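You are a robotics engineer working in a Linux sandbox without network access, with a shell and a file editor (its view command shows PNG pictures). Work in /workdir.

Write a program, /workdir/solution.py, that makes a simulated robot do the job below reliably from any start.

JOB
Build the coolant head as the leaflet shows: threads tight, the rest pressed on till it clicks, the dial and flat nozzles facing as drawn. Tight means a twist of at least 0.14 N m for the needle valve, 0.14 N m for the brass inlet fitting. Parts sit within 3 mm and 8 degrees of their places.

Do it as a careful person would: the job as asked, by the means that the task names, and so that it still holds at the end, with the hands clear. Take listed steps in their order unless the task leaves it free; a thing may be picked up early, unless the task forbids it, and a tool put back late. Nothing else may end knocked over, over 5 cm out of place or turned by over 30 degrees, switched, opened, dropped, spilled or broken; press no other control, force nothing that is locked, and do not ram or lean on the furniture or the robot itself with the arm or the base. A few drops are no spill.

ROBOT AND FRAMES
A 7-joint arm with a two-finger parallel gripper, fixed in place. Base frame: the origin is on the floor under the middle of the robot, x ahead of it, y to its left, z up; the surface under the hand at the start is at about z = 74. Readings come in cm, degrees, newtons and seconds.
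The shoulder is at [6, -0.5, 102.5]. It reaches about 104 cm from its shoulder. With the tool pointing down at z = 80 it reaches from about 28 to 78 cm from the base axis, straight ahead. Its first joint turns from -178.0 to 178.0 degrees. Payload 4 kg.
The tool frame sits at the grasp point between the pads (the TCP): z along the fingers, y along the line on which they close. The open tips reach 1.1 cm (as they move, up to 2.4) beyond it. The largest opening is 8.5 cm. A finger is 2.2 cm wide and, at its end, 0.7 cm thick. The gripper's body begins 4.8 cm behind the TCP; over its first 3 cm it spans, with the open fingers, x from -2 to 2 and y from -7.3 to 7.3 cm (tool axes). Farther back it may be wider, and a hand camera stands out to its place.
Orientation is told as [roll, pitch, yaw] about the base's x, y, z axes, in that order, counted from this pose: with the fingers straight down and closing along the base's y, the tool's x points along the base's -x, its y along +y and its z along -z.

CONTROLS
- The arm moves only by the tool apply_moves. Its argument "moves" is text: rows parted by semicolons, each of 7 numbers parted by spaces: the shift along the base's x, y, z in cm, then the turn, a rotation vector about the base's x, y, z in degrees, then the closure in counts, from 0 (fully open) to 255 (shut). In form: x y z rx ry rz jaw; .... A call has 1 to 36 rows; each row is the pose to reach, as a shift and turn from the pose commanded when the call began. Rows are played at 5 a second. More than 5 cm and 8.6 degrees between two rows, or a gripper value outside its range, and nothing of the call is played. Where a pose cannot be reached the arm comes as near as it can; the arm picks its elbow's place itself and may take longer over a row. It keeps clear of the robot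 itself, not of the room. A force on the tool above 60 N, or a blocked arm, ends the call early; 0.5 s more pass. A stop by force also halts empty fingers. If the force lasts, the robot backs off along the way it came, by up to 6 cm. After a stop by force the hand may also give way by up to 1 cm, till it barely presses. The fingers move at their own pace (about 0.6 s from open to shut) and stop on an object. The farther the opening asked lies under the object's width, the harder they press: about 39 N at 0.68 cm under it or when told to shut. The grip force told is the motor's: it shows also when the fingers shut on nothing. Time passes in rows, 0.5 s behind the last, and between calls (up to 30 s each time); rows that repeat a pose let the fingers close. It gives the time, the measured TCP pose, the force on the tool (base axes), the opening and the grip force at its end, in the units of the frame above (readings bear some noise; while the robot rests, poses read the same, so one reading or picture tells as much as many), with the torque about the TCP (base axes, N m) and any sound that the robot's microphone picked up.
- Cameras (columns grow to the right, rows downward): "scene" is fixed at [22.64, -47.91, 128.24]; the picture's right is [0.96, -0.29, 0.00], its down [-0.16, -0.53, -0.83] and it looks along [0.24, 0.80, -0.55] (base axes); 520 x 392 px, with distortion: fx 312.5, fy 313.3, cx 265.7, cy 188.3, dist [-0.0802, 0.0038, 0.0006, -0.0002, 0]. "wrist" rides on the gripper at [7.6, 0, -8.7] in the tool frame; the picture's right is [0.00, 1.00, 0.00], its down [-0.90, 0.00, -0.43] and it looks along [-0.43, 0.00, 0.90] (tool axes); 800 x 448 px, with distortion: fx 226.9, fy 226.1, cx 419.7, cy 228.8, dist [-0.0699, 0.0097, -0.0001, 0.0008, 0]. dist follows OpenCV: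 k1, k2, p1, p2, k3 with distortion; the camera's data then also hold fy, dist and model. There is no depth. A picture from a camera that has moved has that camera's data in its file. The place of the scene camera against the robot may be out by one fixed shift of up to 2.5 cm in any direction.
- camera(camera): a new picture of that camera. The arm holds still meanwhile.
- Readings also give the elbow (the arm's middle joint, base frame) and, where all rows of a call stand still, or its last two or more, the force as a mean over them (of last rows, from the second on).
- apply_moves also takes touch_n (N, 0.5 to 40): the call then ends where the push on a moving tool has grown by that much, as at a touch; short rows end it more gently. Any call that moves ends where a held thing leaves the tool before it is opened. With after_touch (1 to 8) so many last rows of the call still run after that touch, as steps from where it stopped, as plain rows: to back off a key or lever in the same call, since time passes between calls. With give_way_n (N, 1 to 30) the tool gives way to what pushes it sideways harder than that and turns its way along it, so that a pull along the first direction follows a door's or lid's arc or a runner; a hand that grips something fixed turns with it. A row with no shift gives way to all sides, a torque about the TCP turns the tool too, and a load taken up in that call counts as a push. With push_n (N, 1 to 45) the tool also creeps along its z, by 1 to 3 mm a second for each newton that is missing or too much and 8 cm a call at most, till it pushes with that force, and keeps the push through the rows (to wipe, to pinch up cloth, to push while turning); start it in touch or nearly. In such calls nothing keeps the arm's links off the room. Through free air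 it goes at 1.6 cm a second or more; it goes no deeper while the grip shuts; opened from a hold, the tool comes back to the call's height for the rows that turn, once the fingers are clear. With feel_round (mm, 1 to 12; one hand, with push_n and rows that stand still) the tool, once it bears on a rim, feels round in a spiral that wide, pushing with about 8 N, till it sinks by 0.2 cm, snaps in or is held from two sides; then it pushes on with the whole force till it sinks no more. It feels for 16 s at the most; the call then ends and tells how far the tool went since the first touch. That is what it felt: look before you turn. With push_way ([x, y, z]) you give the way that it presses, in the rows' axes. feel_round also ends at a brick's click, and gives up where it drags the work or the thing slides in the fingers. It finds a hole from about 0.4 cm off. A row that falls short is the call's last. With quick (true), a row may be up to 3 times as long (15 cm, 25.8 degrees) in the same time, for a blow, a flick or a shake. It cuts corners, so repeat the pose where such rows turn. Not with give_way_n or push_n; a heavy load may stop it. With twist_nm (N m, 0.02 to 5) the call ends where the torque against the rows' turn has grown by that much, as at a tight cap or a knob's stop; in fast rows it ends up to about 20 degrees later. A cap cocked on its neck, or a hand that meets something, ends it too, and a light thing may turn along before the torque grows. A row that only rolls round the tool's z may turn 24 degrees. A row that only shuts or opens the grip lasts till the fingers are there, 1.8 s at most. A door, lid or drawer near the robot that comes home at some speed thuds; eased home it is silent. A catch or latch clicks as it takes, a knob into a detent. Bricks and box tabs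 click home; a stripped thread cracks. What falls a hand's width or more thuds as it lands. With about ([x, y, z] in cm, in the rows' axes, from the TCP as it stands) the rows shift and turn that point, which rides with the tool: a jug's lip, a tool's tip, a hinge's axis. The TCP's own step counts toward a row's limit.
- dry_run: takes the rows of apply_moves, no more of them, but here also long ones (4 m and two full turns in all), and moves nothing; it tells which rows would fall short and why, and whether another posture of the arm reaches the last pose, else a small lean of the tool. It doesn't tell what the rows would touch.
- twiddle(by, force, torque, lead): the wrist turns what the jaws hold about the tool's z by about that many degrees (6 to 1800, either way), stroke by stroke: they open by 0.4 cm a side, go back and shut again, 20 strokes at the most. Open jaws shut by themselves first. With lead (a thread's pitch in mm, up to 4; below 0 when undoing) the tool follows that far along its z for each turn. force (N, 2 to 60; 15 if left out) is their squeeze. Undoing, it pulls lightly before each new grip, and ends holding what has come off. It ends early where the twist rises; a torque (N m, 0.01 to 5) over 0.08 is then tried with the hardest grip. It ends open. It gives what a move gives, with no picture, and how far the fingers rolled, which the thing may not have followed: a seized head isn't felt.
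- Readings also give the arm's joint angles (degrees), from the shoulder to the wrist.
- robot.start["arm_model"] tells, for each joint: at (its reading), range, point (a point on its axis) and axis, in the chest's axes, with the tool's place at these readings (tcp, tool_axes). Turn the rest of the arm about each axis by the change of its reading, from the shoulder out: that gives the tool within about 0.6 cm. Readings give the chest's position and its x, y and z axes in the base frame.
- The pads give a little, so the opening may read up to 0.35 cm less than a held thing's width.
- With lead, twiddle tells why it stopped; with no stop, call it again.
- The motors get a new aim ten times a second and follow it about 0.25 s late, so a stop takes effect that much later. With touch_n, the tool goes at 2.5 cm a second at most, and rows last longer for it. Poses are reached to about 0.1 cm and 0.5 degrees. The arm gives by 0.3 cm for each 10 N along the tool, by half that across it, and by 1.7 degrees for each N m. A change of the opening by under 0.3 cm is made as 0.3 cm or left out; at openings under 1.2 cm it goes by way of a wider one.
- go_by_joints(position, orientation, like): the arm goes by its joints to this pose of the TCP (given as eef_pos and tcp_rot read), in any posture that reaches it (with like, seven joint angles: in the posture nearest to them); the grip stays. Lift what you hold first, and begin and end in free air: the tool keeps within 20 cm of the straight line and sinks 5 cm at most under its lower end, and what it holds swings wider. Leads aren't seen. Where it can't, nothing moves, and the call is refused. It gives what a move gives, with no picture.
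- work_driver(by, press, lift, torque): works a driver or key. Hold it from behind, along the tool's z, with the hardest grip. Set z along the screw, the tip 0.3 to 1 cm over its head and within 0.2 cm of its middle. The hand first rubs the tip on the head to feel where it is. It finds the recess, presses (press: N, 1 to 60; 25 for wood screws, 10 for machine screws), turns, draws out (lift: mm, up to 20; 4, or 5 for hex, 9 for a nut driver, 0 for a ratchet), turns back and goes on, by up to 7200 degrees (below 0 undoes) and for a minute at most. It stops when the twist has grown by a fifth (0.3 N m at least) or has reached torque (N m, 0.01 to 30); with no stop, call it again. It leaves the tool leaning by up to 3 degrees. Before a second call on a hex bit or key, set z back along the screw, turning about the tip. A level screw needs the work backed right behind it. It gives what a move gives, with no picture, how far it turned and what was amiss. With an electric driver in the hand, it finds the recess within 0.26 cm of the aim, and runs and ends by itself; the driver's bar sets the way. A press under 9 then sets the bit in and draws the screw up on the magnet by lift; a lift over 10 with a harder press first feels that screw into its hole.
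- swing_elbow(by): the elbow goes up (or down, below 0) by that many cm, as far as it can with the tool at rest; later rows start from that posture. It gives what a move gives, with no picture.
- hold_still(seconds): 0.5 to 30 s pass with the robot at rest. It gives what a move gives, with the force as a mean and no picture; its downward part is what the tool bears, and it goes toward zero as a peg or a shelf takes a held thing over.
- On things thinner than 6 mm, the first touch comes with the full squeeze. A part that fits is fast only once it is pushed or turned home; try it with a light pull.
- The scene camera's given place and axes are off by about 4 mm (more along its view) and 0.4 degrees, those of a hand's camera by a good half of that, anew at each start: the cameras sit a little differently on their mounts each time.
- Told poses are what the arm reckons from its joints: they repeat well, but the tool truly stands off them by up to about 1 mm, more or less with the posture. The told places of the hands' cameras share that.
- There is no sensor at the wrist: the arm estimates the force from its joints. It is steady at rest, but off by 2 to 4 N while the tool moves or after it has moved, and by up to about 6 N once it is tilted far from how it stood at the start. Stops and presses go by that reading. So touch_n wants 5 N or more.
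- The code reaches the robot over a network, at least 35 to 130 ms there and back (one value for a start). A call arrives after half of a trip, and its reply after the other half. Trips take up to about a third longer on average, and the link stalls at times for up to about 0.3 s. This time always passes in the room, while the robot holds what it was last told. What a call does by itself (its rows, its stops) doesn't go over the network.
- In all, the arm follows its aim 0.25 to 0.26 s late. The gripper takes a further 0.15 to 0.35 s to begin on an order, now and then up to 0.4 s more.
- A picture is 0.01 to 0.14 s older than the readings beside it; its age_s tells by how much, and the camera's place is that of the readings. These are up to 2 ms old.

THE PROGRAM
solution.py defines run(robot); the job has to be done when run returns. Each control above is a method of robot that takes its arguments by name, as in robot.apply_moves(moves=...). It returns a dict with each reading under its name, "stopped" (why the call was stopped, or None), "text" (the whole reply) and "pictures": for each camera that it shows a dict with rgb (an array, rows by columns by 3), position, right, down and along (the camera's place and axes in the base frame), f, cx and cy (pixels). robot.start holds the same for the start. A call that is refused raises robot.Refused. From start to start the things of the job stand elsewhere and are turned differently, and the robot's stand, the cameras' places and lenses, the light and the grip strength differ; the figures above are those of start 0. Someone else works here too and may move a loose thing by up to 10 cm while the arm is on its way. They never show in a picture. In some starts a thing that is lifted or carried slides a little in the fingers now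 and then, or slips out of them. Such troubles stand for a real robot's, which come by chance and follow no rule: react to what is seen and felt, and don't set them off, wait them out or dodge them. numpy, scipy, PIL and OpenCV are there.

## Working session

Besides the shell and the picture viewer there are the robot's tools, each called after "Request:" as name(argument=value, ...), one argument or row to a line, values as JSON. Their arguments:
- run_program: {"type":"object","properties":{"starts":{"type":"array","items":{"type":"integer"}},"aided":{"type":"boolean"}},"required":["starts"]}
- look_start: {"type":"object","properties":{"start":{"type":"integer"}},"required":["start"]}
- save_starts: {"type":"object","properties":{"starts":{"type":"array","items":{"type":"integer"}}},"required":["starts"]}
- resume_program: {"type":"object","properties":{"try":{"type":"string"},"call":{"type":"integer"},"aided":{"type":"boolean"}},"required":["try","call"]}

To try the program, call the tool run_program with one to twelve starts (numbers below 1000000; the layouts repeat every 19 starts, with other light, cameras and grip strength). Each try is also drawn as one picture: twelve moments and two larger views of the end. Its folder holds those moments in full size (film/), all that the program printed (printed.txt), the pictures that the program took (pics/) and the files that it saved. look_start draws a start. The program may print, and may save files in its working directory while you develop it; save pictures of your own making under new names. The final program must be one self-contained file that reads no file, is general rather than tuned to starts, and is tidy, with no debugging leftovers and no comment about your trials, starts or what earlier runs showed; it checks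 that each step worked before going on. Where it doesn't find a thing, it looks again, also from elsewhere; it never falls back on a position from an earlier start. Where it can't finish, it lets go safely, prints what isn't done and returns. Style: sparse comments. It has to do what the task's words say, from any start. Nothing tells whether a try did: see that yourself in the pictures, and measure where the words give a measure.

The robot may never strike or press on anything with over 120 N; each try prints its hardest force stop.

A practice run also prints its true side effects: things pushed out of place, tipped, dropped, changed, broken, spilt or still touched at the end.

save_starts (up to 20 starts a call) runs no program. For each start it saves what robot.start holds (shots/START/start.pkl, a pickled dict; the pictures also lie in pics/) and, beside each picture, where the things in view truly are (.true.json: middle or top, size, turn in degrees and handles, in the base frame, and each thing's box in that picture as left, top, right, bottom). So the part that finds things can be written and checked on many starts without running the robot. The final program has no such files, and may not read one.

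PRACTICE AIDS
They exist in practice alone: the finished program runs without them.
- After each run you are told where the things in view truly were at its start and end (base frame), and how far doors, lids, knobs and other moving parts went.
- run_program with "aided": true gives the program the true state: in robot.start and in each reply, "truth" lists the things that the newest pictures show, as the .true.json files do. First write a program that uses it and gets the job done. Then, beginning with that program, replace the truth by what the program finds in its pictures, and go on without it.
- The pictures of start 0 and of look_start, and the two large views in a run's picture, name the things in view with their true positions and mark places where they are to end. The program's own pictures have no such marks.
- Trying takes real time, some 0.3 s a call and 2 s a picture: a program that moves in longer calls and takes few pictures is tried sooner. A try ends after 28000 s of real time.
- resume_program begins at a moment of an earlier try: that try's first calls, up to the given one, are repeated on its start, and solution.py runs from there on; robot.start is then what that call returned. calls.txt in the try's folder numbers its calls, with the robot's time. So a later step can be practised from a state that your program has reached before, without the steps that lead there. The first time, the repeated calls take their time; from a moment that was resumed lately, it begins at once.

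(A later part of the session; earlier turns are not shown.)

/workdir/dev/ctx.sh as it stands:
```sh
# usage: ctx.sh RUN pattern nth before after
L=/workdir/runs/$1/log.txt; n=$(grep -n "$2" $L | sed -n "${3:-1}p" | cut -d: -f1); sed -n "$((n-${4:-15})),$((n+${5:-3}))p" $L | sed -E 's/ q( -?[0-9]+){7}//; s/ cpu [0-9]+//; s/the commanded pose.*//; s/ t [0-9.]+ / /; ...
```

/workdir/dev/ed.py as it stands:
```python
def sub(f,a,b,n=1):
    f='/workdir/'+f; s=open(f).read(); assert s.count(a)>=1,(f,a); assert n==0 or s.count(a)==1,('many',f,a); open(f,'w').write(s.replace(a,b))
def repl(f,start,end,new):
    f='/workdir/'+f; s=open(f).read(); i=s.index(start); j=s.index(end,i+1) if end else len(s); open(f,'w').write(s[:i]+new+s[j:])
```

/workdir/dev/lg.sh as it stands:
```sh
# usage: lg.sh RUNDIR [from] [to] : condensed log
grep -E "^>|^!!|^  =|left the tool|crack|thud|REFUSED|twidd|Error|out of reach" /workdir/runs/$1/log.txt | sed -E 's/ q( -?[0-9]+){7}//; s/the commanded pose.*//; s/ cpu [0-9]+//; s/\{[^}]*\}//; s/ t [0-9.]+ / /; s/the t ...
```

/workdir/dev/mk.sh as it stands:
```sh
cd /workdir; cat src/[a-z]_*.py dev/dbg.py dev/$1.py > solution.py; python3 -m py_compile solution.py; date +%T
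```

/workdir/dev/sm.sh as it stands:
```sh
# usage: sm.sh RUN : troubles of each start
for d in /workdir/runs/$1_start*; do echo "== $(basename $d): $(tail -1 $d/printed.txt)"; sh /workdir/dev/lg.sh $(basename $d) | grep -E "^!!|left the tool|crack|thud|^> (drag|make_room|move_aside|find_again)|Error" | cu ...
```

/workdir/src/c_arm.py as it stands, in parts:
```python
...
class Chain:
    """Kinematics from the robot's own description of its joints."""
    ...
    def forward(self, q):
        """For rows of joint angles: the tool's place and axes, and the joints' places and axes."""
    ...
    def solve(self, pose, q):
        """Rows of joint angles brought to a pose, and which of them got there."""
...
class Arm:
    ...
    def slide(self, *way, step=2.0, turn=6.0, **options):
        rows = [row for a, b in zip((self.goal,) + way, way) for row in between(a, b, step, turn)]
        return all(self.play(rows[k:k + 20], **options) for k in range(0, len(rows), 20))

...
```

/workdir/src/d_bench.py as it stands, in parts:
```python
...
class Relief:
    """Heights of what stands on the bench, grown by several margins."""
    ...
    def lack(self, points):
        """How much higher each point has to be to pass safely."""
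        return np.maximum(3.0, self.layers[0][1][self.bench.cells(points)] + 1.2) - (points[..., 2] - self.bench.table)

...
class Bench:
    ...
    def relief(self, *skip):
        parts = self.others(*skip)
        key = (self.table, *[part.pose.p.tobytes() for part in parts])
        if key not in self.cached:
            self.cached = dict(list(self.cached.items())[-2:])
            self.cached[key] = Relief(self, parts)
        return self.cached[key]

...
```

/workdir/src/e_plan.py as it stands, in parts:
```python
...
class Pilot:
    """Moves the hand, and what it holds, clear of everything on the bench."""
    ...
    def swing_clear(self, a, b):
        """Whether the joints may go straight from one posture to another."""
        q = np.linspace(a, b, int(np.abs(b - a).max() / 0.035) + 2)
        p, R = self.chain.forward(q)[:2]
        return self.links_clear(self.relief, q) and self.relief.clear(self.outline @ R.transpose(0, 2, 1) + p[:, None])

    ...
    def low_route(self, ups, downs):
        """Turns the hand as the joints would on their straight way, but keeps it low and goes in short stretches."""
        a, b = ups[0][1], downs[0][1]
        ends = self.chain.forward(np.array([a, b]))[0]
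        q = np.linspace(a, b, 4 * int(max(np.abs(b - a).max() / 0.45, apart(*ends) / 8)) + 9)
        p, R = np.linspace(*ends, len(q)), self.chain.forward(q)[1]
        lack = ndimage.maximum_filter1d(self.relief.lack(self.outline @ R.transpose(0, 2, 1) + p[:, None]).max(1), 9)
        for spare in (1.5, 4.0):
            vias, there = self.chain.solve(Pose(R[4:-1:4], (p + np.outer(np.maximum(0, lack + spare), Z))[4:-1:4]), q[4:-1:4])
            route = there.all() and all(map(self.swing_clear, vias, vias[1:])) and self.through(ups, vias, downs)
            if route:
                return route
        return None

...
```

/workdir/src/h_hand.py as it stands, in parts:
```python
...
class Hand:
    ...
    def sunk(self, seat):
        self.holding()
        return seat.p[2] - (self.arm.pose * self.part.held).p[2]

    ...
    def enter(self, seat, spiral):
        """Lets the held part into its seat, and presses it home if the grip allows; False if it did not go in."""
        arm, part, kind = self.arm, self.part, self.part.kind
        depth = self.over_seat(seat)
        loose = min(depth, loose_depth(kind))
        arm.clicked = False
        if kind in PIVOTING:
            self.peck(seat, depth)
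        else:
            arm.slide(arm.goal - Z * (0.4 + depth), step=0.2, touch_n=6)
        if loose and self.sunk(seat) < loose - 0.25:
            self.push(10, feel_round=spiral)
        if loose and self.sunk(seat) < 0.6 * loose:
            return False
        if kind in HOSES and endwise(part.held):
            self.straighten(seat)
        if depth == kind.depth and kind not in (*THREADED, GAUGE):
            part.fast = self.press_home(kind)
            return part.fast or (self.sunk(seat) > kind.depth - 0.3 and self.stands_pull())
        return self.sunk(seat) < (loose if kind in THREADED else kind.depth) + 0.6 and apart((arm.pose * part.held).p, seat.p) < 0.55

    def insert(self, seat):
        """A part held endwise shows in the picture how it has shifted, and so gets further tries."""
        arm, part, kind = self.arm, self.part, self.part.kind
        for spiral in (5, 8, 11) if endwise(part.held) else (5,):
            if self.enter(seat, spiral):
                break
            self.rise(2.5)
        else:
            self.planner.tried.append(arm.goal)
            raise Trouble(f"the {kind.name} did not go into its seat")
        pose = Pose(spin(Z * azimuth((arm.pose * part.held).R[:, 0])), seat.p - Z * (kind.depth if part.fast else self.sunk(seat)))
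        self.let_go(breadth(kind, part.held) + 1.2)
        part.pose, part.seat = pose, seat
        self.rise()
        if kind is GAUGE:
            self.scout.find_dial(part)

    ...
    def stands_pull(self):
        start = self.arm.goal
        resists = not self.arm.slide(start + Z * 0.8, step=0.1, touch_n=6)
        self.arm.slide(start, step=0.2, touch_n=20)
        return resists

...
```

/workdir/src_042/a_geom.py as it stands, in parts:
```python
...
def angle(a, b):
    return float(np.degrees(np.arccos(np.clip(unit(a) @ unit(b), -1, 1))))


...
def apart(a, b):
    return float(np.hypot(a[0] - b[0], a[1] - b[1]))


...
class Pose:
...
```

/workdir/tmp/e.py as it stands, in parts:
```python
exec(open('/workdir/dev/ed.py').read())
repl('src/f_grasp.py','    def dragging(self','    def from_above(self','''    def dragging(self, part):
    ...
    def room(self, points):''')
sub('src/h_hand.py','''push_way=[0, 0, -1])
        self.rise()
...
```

```bash
cd /workdir && python3 - <<'E'
exec(open('/workdir/dev/ed.py').read())
sub('src/h_hand.py','''            return part.fast or (self.sunk(seat) > kind.depth - 0.3 and self.stands_pull())
''','''            return part.fast
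''')
sub('src/h_hand.py','''        """A part held endwise shows in the picture how it has shifted, and so gets further tries."""''',
'''        """Puts the held part in and lets go. One held endwise shows in the picture how it has shifted, and so gets further tries."""''')
sub('src/h_hand.py',"            if self.enter(seat, spiral):","            if self.enter(seat, spiral) or self.stands_pull():")
sub('src/h_hand.py','''        start = self.arm.goal
        resists = not self.arm.slide(start + Z * 0.8, step=0.1, touch_n=6)
        self.arm.slide(start, step=0.2, touch_n=20)
''','''        """Whether the seat holds the gripped part back against a light pull."""
        start = self.arm.goal
        resists = not self.arm.slide(start + Z * 1.0, step=0.1, touch_n=12)
        self.arm.slide(start, step=0.2, touch_n=20 if resists else 6)
''')
E
cat > tmp/q12.py <<'E'
import glob,gzip,pickle,sys
exec(''.join(open(f).read() for f in sorted(glob.glob('src/[a-z]_*.py'))))
np.set_printoptions(precision=1,suppress=True,linewidth=170)
def load(f):
    d=pickle.load(gzip.open(f)); c=Chain.__new__(Chain); c.__dict__=d['chain']; c.tool=Pose(*c.tool)
    b=Bench(c.shoulder,d['table']); r=Relief.__new__(Relief); r.bench=b; r.layers=d['layers']
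    p=Pilot.__new__(Pilot); p.bench,p.chain,p.relief,p.outline=b,c,r,d['outline']
    W=lambda ws:[([Pose(*x) for x in w],q) for w,q in ws]
    return p,W(d['ups']),W(d['downs'])
if __name__=='__main__':
  for f in sorted(glob.glob('runs/0%s_start*/route*.pkl'%sys.argv[1])):
    p,ups,downs=load(f); r=p.low_route(ups,downs); a,b=ups[0][1],downs[0][1]
    print(f[5:],ups[0][0][-1].p,downs[0][0][-1].p,len(ups),len(downs),np.degrees(a).round(),np.degrees(b).round(),'OK' if r else 'NO', r and p.chain.forward(np.array(r[1]))[0][:,2].round())
    if len(sys.argv)>2:
        ends=p.chain.forward(np.array([a,b]))[0]
        q = np.linspace(a, b, 4 * int(max(np.abs(b - a).max() / 0.45, apart(*ends) / 8)) + 9)
        P, R = np.linspace(*ends, len(q)), p.chain.forward(q)[1]
        l=p.relief.lack(p.outline @ R.transpose(0, 2, 1) + P[:, None]).max(1); lack=ndimage.maximum_filter1d(l,9)
        v,there=p.chain.solve(Pose(R[4:-1:4], (P + np.outer(np.maximum(0, lack + 1.5), Z))[4:-1:4]), q[4:-1:4])
        print('    lack',l[::2].round(),'tilt',[round(angle(r[:,2],-Z)) for r in R[::4]],'there',there*1,[p.swing_clear(x,y)*1 for x,y in zip(v,v[1:])],any(p.swing_clear(x,v[0]) for _,x in ups),any(p.swing_clear(x,v[-1]) for _,x in downs))
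E
python3 tmp/q12.py 44 v | cut -c1-230
```

```text
044_start89/route706.pkl [ 39.3 -11.7  81.7] [51.8 23.9 86.3] 8 8 [ 12.  36.  -4. 139. -91. -43.  29.] [ 62.  48.   4. 122.  99.  59.  11.] NO None
    lack [-1. -2. -2. -2. -2. -3. -3. -3. -3.  0.  2.  1.  1. -0. -1.  3.  3.  1. -0.] tilt [40, 32, 24, 15, 5, 6, 19, 33, 48, 64] there [0 0 1 1 1 1 1 1] [np.int64(1), np.int64(1), np.int64(1), np.int64(1), np.int64(1), np.int64(
044_start91/route838.pkl [ 44.6 -10.8  80.8] [53.   5.9 96.9] 8 7 [-38.  60.  25. 112. 108. -88.  -4.] [-17.  17.  -2. 120. -65.  39. -69.] NO None
    lack [-1. 13.  9. -4. -5. -6. -7. -8. -8. -4. -5. -5. -3. -2. -0. -1. -2.] tilt [64, 56, 54, 54, 49, 39, 28, 26, 42] there [1 0 0 0 1 1 1] [np.int64(1), np.int64(1), np.int64(1), np.int64(1), np.int64(1), np.int64(1)] True Tru
044_start91/route839.pkl [ 44.6 -10.8  80.8] [53.   5.9 96.9] 8 7 [-38.  60.  25. 112. 108. -88.  -4.] [  8.  17.  29. 121. -71.  48. -63.] NO None
    lack [-1. 12.  7. -4. -5. -6. -7. -7. -7. -5. -3. -5. -3. -3. -0. -1. -2.] tilt [64, 52, 50, 50, 47, 38, 24, 21, 42] there [1 0 0 1 1 1 1] [np.int64(1), np.int64(1), np.int64(1), np.int64(1), np.int64(1), np.int64(1)] True Tru
044_start91/route840.pkl [ 44.6 -10.8  80.8] [53.   5.9 96.9] 8 7 [-38.  60.  25. 112. 108. -88.  -4.] [-39.  19. -30. 120. -55.  31. -77.] NO None
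    lack [-1. 14. 11. -4. -5. -6. -7. -7. -8. -4. -5. -5. -4. -2. -0. -1. -2.] tilt [64, 59, 59, 57, 52, 43, 34, 31, 42] there [1 0 0 0 1 1 1] [np.int64(1), np.int64(1), np.int64(1), np.int64(1), np.int64(1), np.int64(1)] True Tru
044_start93/route427.pkl [77.4  3.7 80.7] [53.9 12.7 85.9] 8 8 [-20.  83. -12.  27. -44.  85. 109.] [34. 48.  5. 79. 26. 73. 48.] NO None
    lack [-1. -1. -1. -1.  8. 11. 11. 10.  4.  1. -1.] tilt [57, 41, 26, 18, 22, 33] there [0 0 1 1] [np.int64(1), np.int64(1), np.int64(1)] True True
044_start93/route717.pkl [44.7  2.5 81.2] [52.2 27.6 89. ] 8 8 [ 34.  41.  -4. 139. -79. -48.   2.] [ 56.  40.   2. 128. 118.  53.  12.] NO None
    lack [-2. -2. -2. -1. -1. -0. -1. -1. -1.  4.  5.  6.  7.  5.  5.  4.  3.  2. -0.] tilt [45, 36, 27, 18, 9, 4, 16, 30, 45, 61] there [0 1 1 1 1 1 1 1] [np.int64(1), np.int64(1), np.int64(1), np.int64(1), np.int64(1), np.int64(
044_start94/route669.pkl [67.2 14.1 81.3] [52.2 22.7 91.9] 8 8 [  5.  47.  10. 105.  76. -38. -42.] [ 57.  36.   1. 123.  97.  55.  23.] NO None
    lack [-2. -3.  5.  5.  5.  6.  5.  4.  3.  1. -0.] tilt [45, 31, 25, 31, 45, 61] there [1 1 1 1] [np.int64(0), np.int64(1), np.int64(1)] True True
044_start94/route670.pkl [67.2 14.1 81.3] [52.2 22.7 91.9] 8 8 [  5.  47.  10. 105.  76. -38. -42.] [ 78.  39.  31. 124.  94.  38.  21.] NO None
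    lack [-2. -3.  5.  5.  6.  5.  4.  2. -0.] tilt [45, 29, 27, 42, 61] there [1 1 1] [np.int64(0), np.int64(1)] True True
044_start94/route671.pkl [67.2 14.1 81.3] [52.2 22.7 91.9] 8 8 [  5.  47.  10. 105.  76. -38. -42.] [ 36.  40. -28. 123. 100.  73.  26.] NO None
    lack [-2. -2. -3.  5.  5.  5.  5.  5.  4.  4.  3.  1. -0.] tilt [45, 33, 24, 24, 33, 46, 61] there [1 1 1 1 1] [np.int64(0), np.int64(1), np.int64(1), np.int64(1)] True True
044_start95/route636.pkl [42.6 -8.6 80.8] [57.6 17.6 94. ] 3 7 [-76.  62. -19. 140.  79. -48.  25.] [ 31.  26.  -6. 112.  73.  36.  69.] NO None
    lack [-2. 11.  3. -4. -5. -6. -5. -6. -6.  2.  2.  1. -2.] tilt [64, 47, 31, 19, 19, 30, 42] there [1 1 1 1 1] [np.int64(1), np.int64(1), np.int64(1), np.int64(1)] False True
044_start95/route637.pkl [42.6 -8.6 80.8] [57.6 17.6 94. ] 3 7 [-76.  62. -19. 140.  79. -48.  25.] [  9.  31. -38. 112.  83.  51.  64.] NO None
    lack [-2. 10.  2. -5. -6. -6. -5. -6.  3.  2. -2.] tilt [64, 46, 29, 18, 26, 42] there [1 1 1 1] [np.int64(1), np.int64(1), np.int64(1)] False True
044_start95/route638.pkl [42.6 -8.6 80.8] [57.6 17.6 94. ] 3 7 [-76.  62. -19. 140.  79. -48.  25.] [ 52.  26.  22. 113.  60.  25.  79.] NO None
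    lack [-2. 10.  1. -4. -5. -6. -5. -6. -6.  2.  2.  1. -2.] tilt [64, 45, 27, 17, 21, 32, 42] there [1 1 1 1 1] [np.int64(1), np.int64(1), np.int64(1), np.int64(1)] False True
044_start95/route744.pkl [ 53.7 -12.4  81. ] [57.7 10.7 94.9] 8 8 [-44.  55.   3. 102. 112. -66. -25.] [-12.  24.  -3. 120. -87.  37. -51.] NO None
    lack [-1.  9.  8. -4. -5. -5. -6. -7. -8. -8. -5. -4. -4. -4. -5. -5.  1.  1. -0.] tilt [57, 57, 56, 54, 48, 39, 29, 25, 33, 49] there [1 1 0 1 1 1 1 1] [np.int64(1), np.int64(1), np.int64(1), np.int64(1), np.int64(1), np.int6
```

```bash
cd /workdir && python3 - <<'E'
exec(open('/workdir/dev/ed.py').read())
sub('src/e_plan.py','''            vias, there = self.chain.solve(Pose(R[4:-1:4], (p + np.outer(np.maximum(0, lack + spare), Z))[4:-1:4]), q[4:-1:4])
            route = there.all() and all(map''','''            vias = self.chain.solve(Pose(R[4:-1:4], (p + np.outer(np.maximum(0, lack + spare), Z))[4:-1:4]), q[4:-1:4])[0]
            route = all(map''')
E
python3 - <<'E'
import sys; sys.argv=['x','44']; __name__='m'
exec(open('/workdir/tmp/q12.py').read())
for f in sorted(glob.glob('runs/044_start*/route*.pkl')):
    p,ups,downs=load(f); r=p.low_route(ups,downs)
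    if r:
        q=np.array([ups[len(r[0])-len(ups[0][0])+1][1]]+r[1]); print(f[9:],p.chain.forward(q)[0][:,2].round(),np.degrees(np.abs(np.diff(q,axis=0)).max(1)).round(),np.degrees(q[:,5]).round())
    else: print(f[9:],None)
E
```

```text
start89/route706.pkl [82. 84. 83. 83. 87. 88. 88. 90. 91. 88.] [34. 31. 22. 26. 14. 14. 17. 20. 36.] [-43. -30. -10.  12.  38.  52.  61.  63.  58.  58.]
start91/route838.pkl [100.  99. 102.  96.  90.  91.  94.  96.  97.] [29. 52. 70. 35. 47. 60. 49. 43.] [-97. -68. -42. -62. -30.  14.  24.  28.  39.]
start91/route839.pkl [100.  99. 100.  92.  89.  91.  94.  96.  97.] [33. 66. 63. 43. 39. 31. 29. 45.] [-97. -64. -37. -42.   1.  28.  38.  37.  48.]
start91/route840.pkl [100. 100. 102.  99.  93.  91.  94.  96.  97.] [26. 41. 70. 31. 27. 47. 75. 32.] [-97. -71. -49. -80. -52. -24.  12.  20.  31.]
start93/route427.pkl [81. 91. 91. 97. 98. 86.] [26. 14. 21. 23. 30.] [ 85. 111. 114. 112. 100.  73.]
start93/route717.pkl [81. 84. 84. 85. 91. 94. 95. 95. 94. 91.] [35. 34. 24. 29. 16. 14. 19. 24. 51.] [-48. -32.  -8.  16.  45.  61.  66.  60.  47.  51.]
start94/route669.pkl None
start94/route670.pkl None
start94/route671.pkl None
start95/route636.pkl None
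start95/route637.pkl None
start95/route638.pkl None
start95/route744.pkl [88. 93. 94. 87. 87. 89. 90. 94. 96. 97.] [24. 44. 47. 26. 30. 33. 20. 24. 37.] [-70. -54. -44. -58. -33.  -3.  17.  29.  31.  37.]
```

```bash
cd /workdir && sh dev/mk.sh j1
```

```text
02:24:17
```

Request:
run_program(
  starts=[96,97,98,99,100,101,102,103],
)

```text
start 96: the program ran to its end; ended at 1760 s after 716 calls; force stops 0; side effects: none; picture: runs/045_start96/film.png
truly, at the start (base frame, cm): needle valve middle [46.8, 39.7, 75.1], turned -103.0 degrees; needle valve middle [64.5, 63.3, 75.1], turned 110.0 degrees; needle valve middle [45.9, 59.7, 75.1], turned 160.0 degrees; needle valve middle [69.0, 31.7, 75.1], turned -84.0 degrees; brass inlet fitting middle [58.1, 59.7, 75.2], turned 166.0 degrees; black stopper middle [39.7, 31.8, 75.0], turned -163.0 degrees; pressure gauge middle [63.1, 33.3, 75.1], turned -53.0 degrees; stub coolant hose middle [66.8, 11.1, 75.0], turned -20.0 degrees; short coolant hose middle [60.8, -1.0, 79.6], turned -97.0 degrees; medium coolant hose middle [58.9, -15.3, 81.1], turned -97.0 degrees; long coolant hose middle [60.1, -5.8, 82.5], turned -97.0 degrees; needle nozzle middle [69.8, 1.7, 74.7], turned -39.0 degrees; round nozzle middle [44.3, -29.2, 74.9], turned -25.0 degrees; flat nozzle middle [58.2, 25.3, 74.8], turned 29.0 degrees; fan nozzle middle [58.4, -27.9, 74.8], turned 47.0 degrees; hose block middle [60.1, -5.8, 75.2], turned -97.0 degrees
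truly, at the end (base frame, cm): needle valve middle [49.2, 28.1, 78.3], turned -130.0 degrees; needle valve middle [49.2, 22.7, 78.3], turned -91.0 degrees; needle valve middle [49.2, 17.3, 78.3], turned -94.0 degrees; needle valve middle [49.2, 11.9, 78.3], turned -123.0 degrees; brass inlet fitting middle [51.5, 33.5, 78.8], turned -121.0 degrees; black stopper middle [49.2, 6.5, 77.4], turned -126.0 degrees; pressure gauge middle [53.8, 6.5, 79.4], turned -90.0 degrees; stub coolant hose middle [53.8, 28.1, 79.2], turned -130.0 degrees; short coolant hose middle [53.8, 22.7, 80.7], turned 8.0 degrees; medium coolant hose middle [53.8, 17.3, 82.1], turned -86.0 degrees; long coolant hose middle [53.8, 11.9, 83.6], turned 96.0 degrees; needle nozzle middle [53.7, 28.1, 84.3], turned 164.0 degrees; round nozzle middle [53.8, 22.7, 86.3], turned 162.0 degrees; flat nozzle middle [53.8, 17.3, 89.4], turned 90.0 degrees; fan nozzle middle [53.8, 11.9, 92.3], turned 90.0 degrees; hose block middle [60.1, -5.8, 75.2], turned -97.0 degrees
trying again: the stub hose is not where it was
the coolant head is built

start 97: the program ran to its end; ended at 1766 s after 742 calls; force stops 0; side effects: none; picture: runs/045_start97/film.png
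truly, at the start (base frame, cm): needle valve middle [73.8, 14.8, 75.1], turned -78.0 degrees; needle valve middle [61.0, 19.1, 75.3], turned 103.0 degrees; needle valve middle [52.3, 39.9, 75.1], turned 71.0 degrees; needle valve middle [69.0, 39.8, 75.1], turned 135.0 degrees; brass inlet fitting middle [69.2, 33.6, 75.2], turned 71.0 degrees; black stopper middle [69.8, 4.5, 75.0], turned -89.0 degrees; pressure gauge middle [74.8, -32.5, 75.1], turned -79.0 degrees; stub coolant hose middle [71.8, -22.1, 75.0], turned 70.0 degrees; short coolant hose middle [65.3, -15.7, 79.6], turned -97.0 degrees; medium coolant hose middle [63.6, -30.0, 81.1], turned -97.0 degrees; long coolant hose middle [64.7, -20.5, 82.5], turned -97.0 degrees; needle nozzle middle [52.4, -43.0, 74.7], turned -142.0 degrees; round nozzle middle [41.9, -15.0, 74.9], turned 91.0 degrees; flat nozzle middle [64.5, 0.0, 74.8], turned 139.0 degrees; fan nozzle middle [42.2, -36.2, 74.8], turned 103.0 degrees; valve block middle [61.0, 29.5, 75.2], turned -90.0 degrees
truly, at the end (base frame, cm): needle valve middle [54.2, 2.7, 78.3], turned -106.0 degrees; needle valve middle [54.2, -8.1, 78.3], turned 45.0 degrees; needle valve middle [54.2, 8.1, 78.3], turned 161.0 degrees; needle valve middle [54.2, -2.7, 78.3], turned -138.0 degrees; brass inlet fitting middle [56.5, 13.5, 78.8], turned -120.0 degrees; black stopper middle [54.2, -13.5, 77.4], turned -153.0 degrees; pressure gauge middle [58.8, -13.5, 79.4], turned -90.0 degrees; stub coolant hose middle [58.8, 8.1, 79.2], turned -130.0 degrees; short coolant hose middle [58.8, 2.7, 80.7], turned -23.0 degrees; medium coolant hose middle [58.8, -2.7, 82.1], turned -100.0 degrees; long coolant hose middle [58.8, -8.1, 83.6], turned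 -113.0 degrees; needle nozzle middle [58.8, 8.1, 84.3], turned 155.0 degrees; round nozzle middle [58.8, 2.7, 86.3], turned 102.0 degrees; flat nozzle middle [58.8, -2.7, 89.4], turned 90.0 degrees; fan nozzle middle [58.8, -8.1, 92.3], turned 90.0 degrees; hose block middle [64.7, -20.5, 75.2], turned -97.0 degrees
trying again: on the way, the held thing left the tool; the commanded pose is now the measured one
trying again: the inlet fitting is not where it was
the coolant head is built

start 98: the program ran to its end; ended at 1835 s after 750 calls; force stops 0; side effects: none; picture: runs/045_start98/film.png
truly, at the start (base frame, cm): needle valve middle [67.3, 25.2, 75.1], turned 58.0 degrees; needle valve middle [51.5, 24.4, 75.1], turned 121.0 degrees; needle valve middle [76.0, 6.6, 75.1], turned 63.0 degrees; needle valve middle [52.8, 40.1, 75.1], turned 24.0 degrees; brass inlet fitting middle [76.9, 14.9, 75.2], turned 13.0 degrees; black stopper middle [75.9, 44.4, 75.0], turned -125.0 degrees; pressure gauge middle [80.0, -11.1, 75.1], turned -148.0 degrees; stub coolant hose middle [63.1, -13.9, 75.0], turned -96.0 degrees; short coolant hose middle [72.0, -10.2, 79.6], turned -90.0 degrees; medium coolant hose middle [72.0, -24.6, 81.1], turned -90.0 degrees; long coolant hose middle [72.0, -15.0, 82.5], turned -90.0 degrees; needle nozzle middle [81.1, -29.0, 74.7], turned 177.0 degrees; round nozzle middle [52.2, -32.1, 74.9], turned -83.0 degrees; flat nozzle middle [51.5, 4.0, 74.8], turned -151.0 degrees; fan nozzle middle [64.3, -32.4, 74.8], turned 115.0 degrees
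truly, at the end (base frame, cm): needle valve middle [59.2, 1.9, 78.3], turned -128.0 degrees; needle valve middle [59.2, 12.7, 78.3], turned -160.0 degrees; needle valve middle [59.2, 7.3, 78.3], turned -163.0 degrees; needle valve middle [59.2, 18.1, 78.3], turned -152.0 degrees; brass inlet fitting middle [61.5, 23.5, 78.8], turned -134.0 degrees; black stopper middle [59.2, -3.5, 77.4], turned 162.0 degrees; pressure gauge middle [63.8, -3.5, 79.4], turned -90.0 degrees; stub coolant hose middle [63.8, 18.1, 79.2], turned -58.0 degrees; short coolant hose middle [63.8, 12.7, 80.7], turned 5.0 degrees; medium coolant hose middle [63.8, 7.3, 82.1], turned -15.0 degrees; long coolant hose middle [63.8, 1.9, 83.6], turned 91.0 degrees; needle nozzle middle [63.8, 18.1, 84.3], turned 179.0 degrees; round nozzle middle [63.8, 12.7, 86.3], turned -148.0 degrees; flat nozzle middle [63.8, 7.3, 89.4], turned 90.0 degrees; fan nozzle middle [63.8, 1.9, 92.3], turned 90.0 degrees; hose block middle [72.0, -15.0, 75.2], turned -90.0 degrees
trying again: the inlet fitting is not where it was
the coolant head is built

start 99: the program ran to its end; ended at 1766 s after 733 calls; force stops 0; side effects: none; picture: runs/045_start99/film.png
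truly, at the start (base frame, cm): needle valve middle [46.7, 36.7, 75.1], turned 133.0 degrees; needle valve middle [47.0, 31.4, 75.1], turned 166.0 degrees; needle valve middle [59.2, 46.4, 75.1], turned -171.0 degrees; needle valve middle [48.6, 21.3, 75.1], turned 11.0 degrees; brass inlet fitting middle [72.4, 17.7, 75.2], turned 18.0 degrees; pressure gauge middle [63.6, -30.3, 75.1], turned -162.0 degrees; stub coolant hose middle [45.1, -14.4, 75.0], turned -77.0 degrees; short coolant hose middle [65.9, -5.4, 79.6], turned -102.0 degrees; medium coolant hose middle [62.8, -19.5, 81.1], turned -102.0 degrees; long coolant hose middle [64.8, -10.1, 82.5], turned -102.0 degrees; needle nozzle middle [53.8, -32.0, 74.7], turned 119.0 degrees; round nozzle middle [51.8, -42.8, 74.9], turned -166.0 degrees; flat nozzle middle [73.8, 7.3, 74.8], turned 103.0 degrees; fan nozzle middle [44.0, -32.5, 74.8], turned -156.0 degrees; valve block middle [60.7, 35.9, 75.2], turned -101.0 degrees
truly, at the end (base frame, cm): needle valve middle [54.2, 2.3, 78.3], turned -130.0 degrees; needle valve middle [54.2, 7.7, 78.3], turned -134.0 degrees; needle valve middle [54.2, -3.1, 78.3], turned -130.0 degrees; needle valve middle [54.2, 13.1, 78.3], turned -118.0 degrees; brass inlet fitting middle [56.5, 18.5, 78.8], turned -135.0 degrees; black stopper middle [54.2, -8.5, 77.4], turned -143.0 degrees; pressure gauge middle [58.8, -8.5, 79.4], turned -90.0 degrees; stub coolant hose middle [58.8, 13.1, 79.2], turned -164.0 degrees; short coolant hose middle [58.8, 7.7, 80.7], turned -12.0 degrees; medium coolant hose middle [58.8, 2.3, 82.1], turned 169.0 degrees; long coolant hose middle [58.8, -3.1, 83.6], turned 78.0 degrees; needle nozzle middle [58.8, 13.1, 84.3],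 turned 159.0 degrees; round nozzle middle [58.8, 7.7, 86.3], turned 175.0 degrees; flat nozzle middle [58.9, 2.3, 89.4], turned 90.0 degrees; fan nozzle middle [58.9, -3.1, 92.3], turned 90.0 degrees; hose block middle [64.8, -10.1, 75.2], turned -102.0 degrees
the coolant head is built

start 100: the program ran to its end; ended at 1917 s after 796 calls; force stops 0; side effects: none; picture: runs/045_start100/film.png
truly, at the start (base frame, cm): needle valve middle [52.8, 53.0, 75.1], turned 128.0 degrees; needle valve middle [47.1, 34.6, 75.1], turned -79.0 degrees; needle valve middle [71.1, 34.0, 75.1], turned 129.0 degrees; needle valve middle [46.3, 23.0, 75.1], turned -50.0 degrees; brass inlet fitting middle [68.9, 11.0, 75.2], turned -119.0 degrees; black stopper middle [60.0, 51.2, 75.0], turned 20.0 degrees; pressure gauge middle [49.2, 15.0, 75.1], turned 0.0 degrees; stub coolant hose middle [50.8, 2.6, 75.0], turned 83.0 degrees; short coolant hose middle [74.1, -11.5, 79.6], turned -91.0 degrees; medium coolant hose middle [73.9, -25.9, 81.1], turned -91.0 degrees; long coolant hose middle [74.0, -16.3, 82.5], turned -91.0 degrees; needle nozzle middle [63.8, -13.9, 74.7], turned -79.0 degrees; round nozzle middle [64.5, -1.3, 74.9], turned -5.0 degrees; flat nozzle middle [37.9, -8.3, 74.8], turned 50.0 degrees; fan nozzle middle [37.1, -21.6, 74.8], turned -130.0 degrees
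truly, at the end (base frame, cm): needle valve middle [54.2, 12.7, 78.3], turned -145.0 degrees; needle valve middle [54.2, 7.3, 78.3], turned 49.0 degrees; needle valve middle [54.2, 1.9, 78.3], turned -146.0 degrees; needle valve middle [54.2, 18.1, 78.3], turned 156.0 degrees; brass inlet fitting middle [56.5, 23.5, 78.8], turned -135.0 degrees; black stopper middle [54.2, -3.5, 77.4], turned -168.0 degrees; pressure gauge middle [58.8, -3.5, 79.4], turned -90.0 degrees; stub coolant hose middle [58.8, 18.1, 79.2], turned -80.0 degrees; short coolant hose middle [58.8, 12.7, 80.7], turned 4.0 degrees; medium coolant hose middle [58.8, 7.3, 82.1], turned 3.0 degrees; long coolant hose middle [58.8, 1.9, 83.6], turned -15.0 degrees; needle nozzle middle [58.7, 18.1, 84.3], turned 160.0 degrees; round nozzle middle [58.8, 12.7, 86.3], turned 119.0 degrees; flat nozzle middle [58.8, 7.3, 89.4], turned 89.0 degrees; fan nozzle middle [58.8, 1.9, 92.3], turned 90.0 degrees; hose block middle [74.0, -16.3, 75.2], turned -91.0 degrees
trying again: on the way, the held thing left the tool; the commanded pose is now the measured one
trying again: on the way, the held thing left the tool; the commanded pose is now the measured one
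the coolant head is built

start 101: the program ran to its end; ended at 1892 s after 766 calls; force stops 0; side effects: none; picture: runs/045_start101/film.png
truly, at the start (base frame, cm): needle valve middle [64.3, 43.5, 75.1], turned 151.0 degrees; needle valve middle [62.8, 78.2, 75.1], turned 111.0 degrees; needle valve middle [67.7, 67.9, 75.1], turned 70.0 degrees; needle valve middle [57.0, 50.0, 75.1], turned 63.0 degrees; brass inlet fitting middle [47.8, 55.1, 75.2], turned 106.0 degrees; black stopper middle [32.6, 58.7, 75.0], turned -168.0 degrees; pressure gauge middle [33.5, 29.3, 75.1], turned 104.0 degrees; stub coolant hose middle [64.1, 30.5, 75.0], turned -154.0 degrees; short coolant hose middle [60.6, 13.7, 79.6], turned -89.0 degrees; medium coolant hose middle [60.9, -0.7, 81.1], turned -89.0 degrees; long coolant hose middle [60.7, 8.9, 82.5], turned -89.0 degrees; needle nozzle middle [59.3, 40.8, 74.7], turned 89.0 degrees; round nozzle middle [49.5, -14.9, 74.9], turned -78.0 degrees; flat nozzle middle [43.0, 31.4, 74.8], turned 146.0 degrees; fan nozzle middle [61.1, -14.7, 74.8], turned -136.0 degrees
truly, at the end (base frame, cm): needle valve middle [49.2, 37.7, 78.3], turned -145.0 degrees; needle valve middle [49.2, 43.1, 78.3], turned -145.0 degrees; needle valve middle [49.2, 32.3, 78.3], turned -140.0 degrees; needle valve middle [49.2, 26.9, 78.3], turned -131.0 degrees; brass inlet fitting middle [51.5, 48.5, 78.8], turned 173.0 degrees; black stopper middle [49.2, 21.5, 77.4], turned -121.0 degrees; pressure gauge middle [53.8, 21.5, 79.4], turned -90.0 degrees; stub coolant hose middle [53.8, 43.1, 79.2], turned -50.0 degrees; short coolant hose middle [53.8, 37.7, 80.7], turned 31.0 degrees; medium coolant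 hose middle [53.8, 32.3, 82.1], turned -166.0 degrees; long coolant hose middle [53.8, 26.9, 83.6], turned 132.0 degrees; needle nozzle middle [53.8, 43.1, 84.3], turned -170.0 degrees; round nozzle middle [53.8, 37.7, 86.3], turned 180.0 degrees; flat nozzle middle [53.8, 32.3, 89.4], turned 90.0 degrees; fan nozzle middle [53.8, 26.9, 92.3], turned 90.0 degrees; hose block middle [60.7, 8.9, 75.2], turned -89.0 degrees
trying again: on the way, the held thing left the tool; the commanded pose is now the measured one
trying again: the inlet fitting did not go home
the coolant head is built

start 102: the program ran to its end; ended at 1944 s after 821 calls; force stops 0; side effects: none; picture: runs/045_start102/film.png
truly, at the start (base frame, cm): needle valve middle [49.4, 47.8, 75.1], turned 41.0 degrees; needle valve middle [60.6, 28.6, 75.1], turned 172.0 degrees; needle valve middle [71.0, 8.4, 75.1], turned -142.0 degrees; needle valve middle [63.6, 52.4, 75.1], turned 131.0 degrees; brass inlet fitting middle [67.8, 37.3, 75.2], turned 147.0 degrees; black stopper middle [74.2, 21.0, 75.0], turned 10.0 degrees; pressure gauge middle [67.1, 10.6, 75.1], turned -105.0 degrees; stub coolant hose middle [64.3, -24.8, 75.0], turned -64.0 degrees; short coolant hose middle [72.7, -7.7, 79.6], turned -94.0 degrees; medium coolant hose middle [71.8, -22.1, 81.1], turned -94.0 degrees; long coolant hose middle [72.4, -12.5, 82.5], turned -94.0 degrees; needle nozzle middle [71.5, 4.1, 74.7], turned 1.0 degrees; round nozzle middle [53.8, -34.9, 74.9], turned -85.0 degrees; flat nozzle middle [44.3, 12.0, 74.8], turned 52.0 degrees; fan nozzle middle [46.5, -24.4, 74.8], turned 33.0 degrees; hose block middle [72.4, -12.5, 75.2], turned -94.0 degrees
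truly, at the end (base frame, cm): needle valve middle [54.2, 18.1, 78.3], turned -152.0 degrees; needle valve middle [54.2, 1.9, 78.3], turned -136.0 degrees; needle valve middle [54.2, 7.3, 78.3], turned -134.0 degrees; needle valve middle [54.2, 12.7, 78.3], turned -144.0 degrees; brass inlet fitting middle [56.5, 23.5, 78.8], turned -134.0 degrees; black stopper middle [54.2, -3.5, 77.4], turned -127.0 degrees; pressure gauge middle [58.8, -3.5, 79.4], turned -90.0 degrees; stub coolant hose middle [58.8, 18.1, 79.2], turned 164.0 degrees; short coolant hose middle [58.8, 12.7, 80.7], turned -3.0 degrees; medium coolant hose middle [58.8, 7.3, 82.1], turned -82.0 degrees; long coolant hose middle [58.8, 1.9, 83.6], turned 85.0 degrees; needle nozzle middle [58.8, 18.1, 84.3], turned 151.0 degrees; round nozzle middle [58.8, 12.7, 86.3], turned -149.0 degrees; flat nozzle middle [58.9, 7.3, 89.4], turned 90.0 degrees; fan nozzle middle [58.9, 1.9, 92.3], turned 90.0 degrees; hose block middle [72.4, -12.5, 75.2], turned -94.0 degrees
trying again: the stub hose is not where it was
the coolant head is built

start 103: the program ran to its end; ended at 1630 s after 680 calls; force stops 0; side effects: none; picture: runs/045_start103/film.png
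truly, at the start (base frame, cm): needle valve middle [45.6, 34.2, 75.1], turned -173.0 degrees; needle valve middle [43.8, 28.3, 75.1], turned -125.0 degrees; needle valve middle [70.4, 44.1, 75.1], turned -18.0 degrees; needle valve middle [46.1, 24.1, 75.1], turned 108.0 degrees; brass inlet fitting middle [66.3, 35.8, 75.2], turned -133.0 degrees; black stopper middle [59.1, 23.4, 75.0], turned 62.0 degrees; pressure gauge middle [66.9, 23.2, 75.1], turned 20.0 degrees; stub coolant hose middle [62.9, 13.3, 75.0], turned 159.0 degrees; short coolant hose middle [61.4, -7.9, 79.6], turned -105.0 degrees; medium coolant hose middle [57.6, -21.8, 81.1], turned -105.0 degrees; long coolant hose middle [60.1, -12.6, 82.5], turned -105.0 degrees; needle nozzle middle [80.1, -13.1, 74.7], turned -114.0 degrees; round nozzle middle [51.7, -29.9, 74.9], turned -157.0 degrees; flat nozzle middle [48.0, -14.8, 74.8], turned 95.0 degrees; fan nozzle middle [67.5, 7.3, 74.8], turned 165.0 degrees; hose block middle [60.1, -12.6, 75.2], turned -105.0 degrees
truly, at the end (base frame, cm): needle valve middle [49.2, 17.7, 78.3], turned -78.0 degrees; needle valve middle [49.2, 23.1, 78.3], turned 154.0 degrees; needle valve middle [49.2, 12.3, 78.3], turned -17.0 degrees; needle valve middle [49.2, 6.9, 78.3], turned -106.0 degrees; brass inlet fitting middle [51.5, 28.5, 78.8], turned 152.0 degrees; black stopper middle [49.2, 1.5, 77.4], turned -130.0 degrees; pressure gauge middle [53.8, 1.5, 79.4], turned -90.0 degrees; stub coolant hose middle [53.8, 23.1, 79.2], turned -59.0 degrees; short coolant hose middle [53.8, 17.7, 80.7], turned -15.0 degrees; medium coolant hose middle [53.8, 12.3, 82.1], turned 90.0 degrees; long coolant hose middle [53.8, 6.9, 83.6], turned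 164.0 degrees; needle nozzle middle [53.8, 23.1, 84.3], turned 149.0 degrees; round nozzle middle [53.8, 17.7, 86.3], turned 150.0 degrees; flat nozzle middle [53.8, 12.3, 89.4], turned 90.0 degrees; fan nozzle middle [53.9, 6.9, 92.3], turned 90.0 degrees; hose block middle [60.1, -12.6, 75.2], turned -105.0 degrees
the coolant head is built
```

```bash
cd /workdir; sh dev/sm.sh 045; for s in 97 100 101 103; do echo $s; grep twidd runs/045_start$s/log.txt | sed -E 's/ q( -?[0-9]+){7}//; s/\{.by.: ([-0-9.]+)[^}]*\}/by \1/; s/ t [0-9.]+//; s/the twist at the wrist//' | cut -c1-190; done
```

```text
== 045_start100: the coolant head is built
2    the held thing left the tool;> find_again valve ;2    the held thing left the tool;> find_again fan nozzle ;
== 045_start101: the coolant head is built
2    the held thing left the tool;> find_again inlet fitting ;!! fasten the inlet fitting did not go home;
== 045_start102: the coolant head is built
!! take the stub hose is not where it was;> find_again stub hose ;
== 045_start103: the coolant head is built

== 045_start96: the coolant head is built
> drag flat nozzle ;> find_again flat nozzle ;!! take the stub hose is not where it was;> find_again stub hose ;
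== 045_start97: the coolant head is built
2    the held thing left the tool;> find_again valve ;!! take the inlet fitting is not where it was;> find_again inlet fitting ;
== 045_start98: the coolant head is built
!! take the inlet fitting is not where it was;> find_again inlet fitting ;
== 045_start99: the coolant head is built

97
   #73 twidd by 1800 p 54.23 8.09 81.42 F -0.7 0.8 0.2 gap 3.85 fingers rolled: 930.0 strokes: 6
   #74 twidd by 1800 p 54.25 8.16 81.46 F 1.2 -0.3 1.2 gap 3.85 fingers rolled: 143.0 strokes: 3 stopped:  rose to the torque asked for
   #109 twidd by 1800 p 54.22 2.68 81.12 F 0.5 1.3 1.0 gap 3.85 fingers rolled: 930.0 strokes: 6
   #110 twidd by 1800 p 54.22 2.83 81.02 F 0.4 0.2 -1.2 gap 3.85 fingers rolled: 143.0 strokes: 3 stopped:  rose to the torque asked for
   #168 twidd by 1800 p 54.29 -2.75 81.37 F -1.4 0.9 0.6 gap 3.85 fingers rolled: 930.0 strokes: 6
   #169 twidd by 1800 p 54.23 -2.67 81.4 F -1.1 1.7 0.3 gap 3.85 fingers rolled: 142.0 strokes: 3 stopped:  rose to the torque asked for
   #252 twidd by 1800 p 54.2 -8.08 81.31 F -0.8 -1.5 1.1 gap 3.85 fingers rolled: 940.0 strokes: 6
   #253 twidd by 1800 p 54.22 -8.1 81.36 F -1.1 0.4 -0.3 gap 3.85 fingers rolled: 143.0 strokes: 3 stopped:  rose to the torque asked for
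   #334 twidd by 1800 p 56.48 13.5 80.38 F -2.0 -0.8 0.4 gap 4.0 fingers rolled: 920.0 strokes: 6
   #335 twidd by 1800 p 56.52 13.55 80.29 F -1.1 0.4 2.0 gap 3.63 fingers rolled: 142.0 strokes: 3 stopped:  rose to the torque asked for
100
   #77 twidd by 1800 p 54.25 18.09 81.53 F -1.8 -1.3 0.3 gap 3.84 fingers rolled: 920.0 strokes: 6
   #78 twidd by 1800 p 54.25 18.17 81.48 F -2.6 -2.7 -0.3 gap 3.84 fingers rolled: 143.0 strokes: 3 stopped:  rose to the torque asked for
   #145 twidd by 1800 p 54.21 12.67 81.32 F -0.4 -2.5 -0.7 gap 3.84 fingers rolled: 910.0 strokes: 6
   #146 twidd by 1800 p 54.13 12.6 81.33 F -1.3 -1.6 -1.5 gap 3.84 fingers rolled: 143.0 strokes: 3 stopped:  rose to the torque asked for
   #206 twidd by 1800 p 54.28 7.25 81.36 F -1.9 -1.6 -0.1 gap 3.84 fingers rolled: 910.0 strokes: 6
   #207 twidd by 1800 p 54.26 7.34 81.26 F -0.9 -2.3 0.1 gap 3.84 fingers rolled: 144.0 strokes: 3 stopped:  rose to the torque asked for
   #264 twidd by 1800 p 54.25 1.89 81.45 F -1.6 -1.5 -0.4 gap 3.84 fingers rolled: 920.0 strokes: 6
   #265 twidd by 1800 p 54.27 1.95 81.45 F -1.1 -1.6 0.9 gap 3.84 fingers rolled: 143.0 strokes: 3 stopped:  rose to the torque asked for
   #307 twidd by 1800 p 56.52 23.48 80.61 F -1.4 -1.6 -0.8 gap 4.03 fingers rolled: 920.0 strokes: 6
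   #308 twidd by 1800 p 56.52 23.53 80.52 F -1.7 -1.7 0.1 gap 3.65 fingers rolled: 143.0 strokes: 3 stopped:  rose to the torque asked for
101
   #73 twidd by 1800 p 49.09 43.09 81.36 F -0.5 0.8 -0.7 gap 3.83 fingers rolled: 900.0 strokes: 6
   #74 twidd by 1800 p 49.12 43.13 81.37 F -0.1 1.1 -1.3 gap 3.83 fingers rolled: 141.0 strokes: 3 stopped:  rose to the torque asked for
   #133 twidd by 1800 p 49.13 37.71 81.61 F 0.1 0.7 -0.8 gap 3.83 fingers rolled: 910.0 strokes: 6
   #134 twidd by 1800 p 49.11 37.72 81.55 F 0.8 0.4 -0.7 gap 3.83 fingers rolled: 154.0 strokes: 3 stopped:  rose to the torque asked for
   #196 twidd by 1800 p 49.07 32.28 81.54 F -0.5 0.4 -0.9 gap 3.83 fingers rolled: 910.0 strokes: 6
   #197 twidd by 1800 p 49.14 32.25 81.58 F -0.3 1.1 -0.0 gap 3.83 fingers rolled: 144.0 strokes: 3 stopped:  rose to the torque asked for
   #257 twidd by 1800 p 49.09 26.95 81.61 F 0.9 2.4 1.1 gap 3.83 fingers rolled: 920.0 strokes: 6
   #258 twidd by 1800 p 49.1 26.95 81.59 F -0.2 0.3 0.1 gap 3.83 fingers rolled: 144.0 strokes: 3 stopped:  rose to the torque asked for
   #345 twidd by 1800 p 51.41 48.48 80.92 F -0.5 1.8 -0.1 gap 4.13 fingers rolled: 890.0 strokes: 6
   #346 twidd by 1800 p 51.54 48.66 81.39 F 0.8 1.5 2.4 gap 1.49 fingers rolled: 0.0 strokes: 0 stopped: the grip shut on nothing
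   #358 twidd by 1800 p 51.4 48.48 81.36 F 0.2 1.9 -0.3 gap 2.27 fingers rolled: 177.0 strokes: 5 stopped: it turns too hard, or the strokes slip, at about 0.24 N m
103
   #78 twidd by 1800 p 49.15 23.08 81.36 F -0.8 0.2 1.1 gap 3.85 fingers rolled: 930.0 strokes: 6
   #79 twidd by 1800 p 49.19 23.11 81.35 F 0.9 0.6 -0.2 gap 3.85 fingers rolled: 143.0 strokes: 3 stopped:  rose to the torque asked for
   #118 twidd by 1800 p 49.22 17.67 81.35 F -0.5 0.4 -0.2 gap 3.85 fingers rolled: 930.0 strokes: 6
   #119 twidd by 1800 p 49.18 17.69 81.35 F -0.7 1.1 1.2 gap 3.85 fingers rolled: 143.0 strokes: 3 stopped:  rose to the torque asked for
   #150 twidd by 1800 p 49.18 12.27 81.27 F -0.6 -0.3 -0.2 gap 3.85 fingers rolled: 940.0 strokes: 6
   #151 twidd by 1800 p 49.22 12.32 81.29 F -1.1 -0.5 -0.6 gap 3.85 fingers rolled: 143.0 strokes: 3 stopped:  rose to the torque asked for
   #204 twidd by 1800 p 49.21 6.87 81.46 F -0.4 1.0 0.2 gap 3.85 fingers rolled: 930.0 strokes: 6
   #205 twidd by 1800 p 49.23 6.97 81.42 F 1.0 0.4 0.3 gap 3.85 fingers rolled: 143.0 strokes: 3 stopped:  rose to the torque asked for
   #244 twidd by 1800 p 51.53 28.51 80.45 F -0.1 0.9 -1.4 gap 4.16 fingers rolled: 920.0 strokes: 6
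   #245 twidd by 1800 p 51.5 28.54 80.49 F 0.4 -0.9 0.1 gap 4.11 fingers rolled: 164.0 strokes: 3 stopped:  rose to the torque asked for
```

```bash
cd /workdir && awk '/#33[0-9] /,/#360 /' runs/045_start101/log.txt | head -48 | sed -E 's/ q( -?[0-9]+){7}//; s/the commanded pose.*//; s/ t [0-9.]+//' | cut -c1-170; grep -h "too hard" runs/0*/log.txt | sed -E 's/.*gap/gap/' | sort | uniq -c | head -20
```

```text
   #330 apply 8r [0 0 -1.6 0 0 0 255] {'touch_n': 6} p 50.59 47.51 83.29 F -1.3 0.1 1.6 gap 1.49 stopped in row 4: the force on the tool changed by as much as was asked; 
   #331 apply 12r [0 0 0 0 0 0 255] {'push_n': 10, 'push_way': [0, 0, -1], 'feel_round': 5} p 50.39 47.46 82.5 F -0.3 -0.8 7.0 gap 1.49 the tool went since the first touc
  = push 10 feel lat 0.11 rad -0.18 dz -0.79  held Fz 1.7 sunk 0.47
  = letgo end [-0.05 -0.03 -0.47]
   #332 apply 3r [0 0 0 0 0 0 142]  p 50.39 47.46 82.49 F 0.5 0.0 1.5 gap 3.81
   #333 apply 4r [0 0 4.5 0 0 0 142]  p 50.39 47.48 86.88 F 0.4 0.5 0.5 gap 3.81
> fasten inlet fitting cpu 62
   #334 apply 3r [0 0 0 0 0 0 30]  p 50.36 47.51 87.0 F 0.4 1.0 1.2 gap 7.48
   #335 go_by dq 0 p 61.38 41.55 87.02 F 0.8 0.7 -0.9 gap 7.48
   #336 go_by dq 0 p 59.93 40.23 86.0 F 0.4 0.2 -1.4 gap 7.48
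   #337 go_by dq 0 p 51.36 48.4 87.57 F 0.4 1.1 0.2 gap 7.48
   #338 apply 2r [0.03 0.03 -2 -0.01 0.01 -0 30]  p 51.38 48.43 85.62 F -0.8 2.3 0.2 gap 7.48
   #339 camera
  = refit 19 inlet fitting like 0.88 sight 0.54 mid [51.55 48.43 79.64] moved [0.17 0.03 0.  ] turn 0.1 
   #340 apply 2r [0 0.03 2.01 0 0 0.02 30]  p 51.37 48.41 87.61 F 0.7 0.9 -0.7 gap 7.48
   #341 apply 3r [0 0 0 0 0 0 136]  p 51.36 48.4 87.61 F 0.7 1.0 -0.7 gap 4.0
   #342 go_by dq 1 p 51.37 48.4 87.61 F 0.7 1.0 -0.6 gap 4.0
   #343 apply 2r [0.03 0.03 -2 -0.01 0.01 -0 136]  p 51.42 48.42 85.63 F -0.6 1.9 -0.3 gap 4.0
   #344 apply 9r [0 0 -4.5 0 0 0 136] {'touch_n': 8} p 51.39 48.43 81.09 F 0.6 -0.1 -0.2 gap 4.0
   #345 twidd {'by': 1800, 'force': 15, 'torque': 0.3, 'lead': 1.5} p 51.41 48.48 80.92 F -0.5 1.8 -0.1 gap 4.13 fingers rolled: 890.0 strokes: 6
   #346 twidd {'by': 1800, 'force': 15, 'torque': 0.3, 'lead': 1.5} p 51.54 48.66 81.39 F 0.8 1.5 2.4 gap 1.49 fingers rolled: 0.0 strokes: 0 stopped: the grip shut on no
   #347 apply 3r [0 0 0 0 0 0 136]  p 51.53 48.66 81.38 F 0.2 1.4 0.6 gap 4.0
   #348 apply 4r [0 0 4.5 0 0 0 136]  p 51.52 48.62 85.99 F -0.3 0.4 0.6 gap 4.0
!! fasten the inlet fitting did not go home
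> back_off cpu 63
> fasten inlet fitting cpu 63
   #349 apply 3r [0 0 0 0 0 0 30]  p 51.52 48.61 85.94 F -0.3 -0.0 0.7 gap 7.48
   #350 go_by dq 0 p 51.34 48.34 87.62 F 0.5 0.5 -1.6 gap 7.48
   #351 apply 2r [0.03 0.03 -2 -0.01 0.01 -0 30]  p 51.41 48.38 85.61 F -0.4 2.3 0.6 gap 7.48
   #352 camera
  = refit 20 inlet fitting like 0.80 sight 0.54 mid [51.63 48.52 79.64] moved [0.26 0.12 0.  ] turn 1.1 
   #353 apply 2r [0.03 -0.02 2 0.14 0.14 0.19 30]  p 51.36 48.35 87.57 F 0.1 2.8 -1.0 gap 7.48
   #354 apply 3r [0 0 0 0 0 0 136]  p 51.36 48.35 87.57 F 0.1 2.9 -1.0 gap 4.0
   #355 go_by dq 0 p 51.36 48.35 87.56 F -0.5 2.6 -1.7 gap 4.0
   #356 apply 2r [0.03 0.03 -2 -0.01 0.01 -0 136]  p 51.39 48.36 85.62 F -0.1 1.3 1.2 gap 4.0
   #357 apply 9r [0 0 -4.5 0 -0 0 136] {'touch_n': 8} p 51.43 48.37 81.09 F 0.7 0.3 0.2 gap 4.0
   #358 twidd {'by': 1800, 'force': 15, 'torque': 0.3, 'lead': 1.5} p 51.4 48.48 81.36 F 0.2 1.9 -0.3 gap 2.27 fingers rolled: 177.0 strokes: 5 stopped: it turns too hard
   #359 apply 3r [0 0 0 0 0 0 136]  p 51.4 48.48 81.36 F 0.3 1.8 -0.3 gap 4.0
   #360 apply 4r [0 0 4.5 0 0 0 136]  p 51.34 48.46 85.87 F 0.0 2.2 0.1 gap 4.0
      1 gap 2.27 fingers rolled: 177.0 strokes: 5 stopped: it turns too hard, or the strokes slip, at about 0.24 N m
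```

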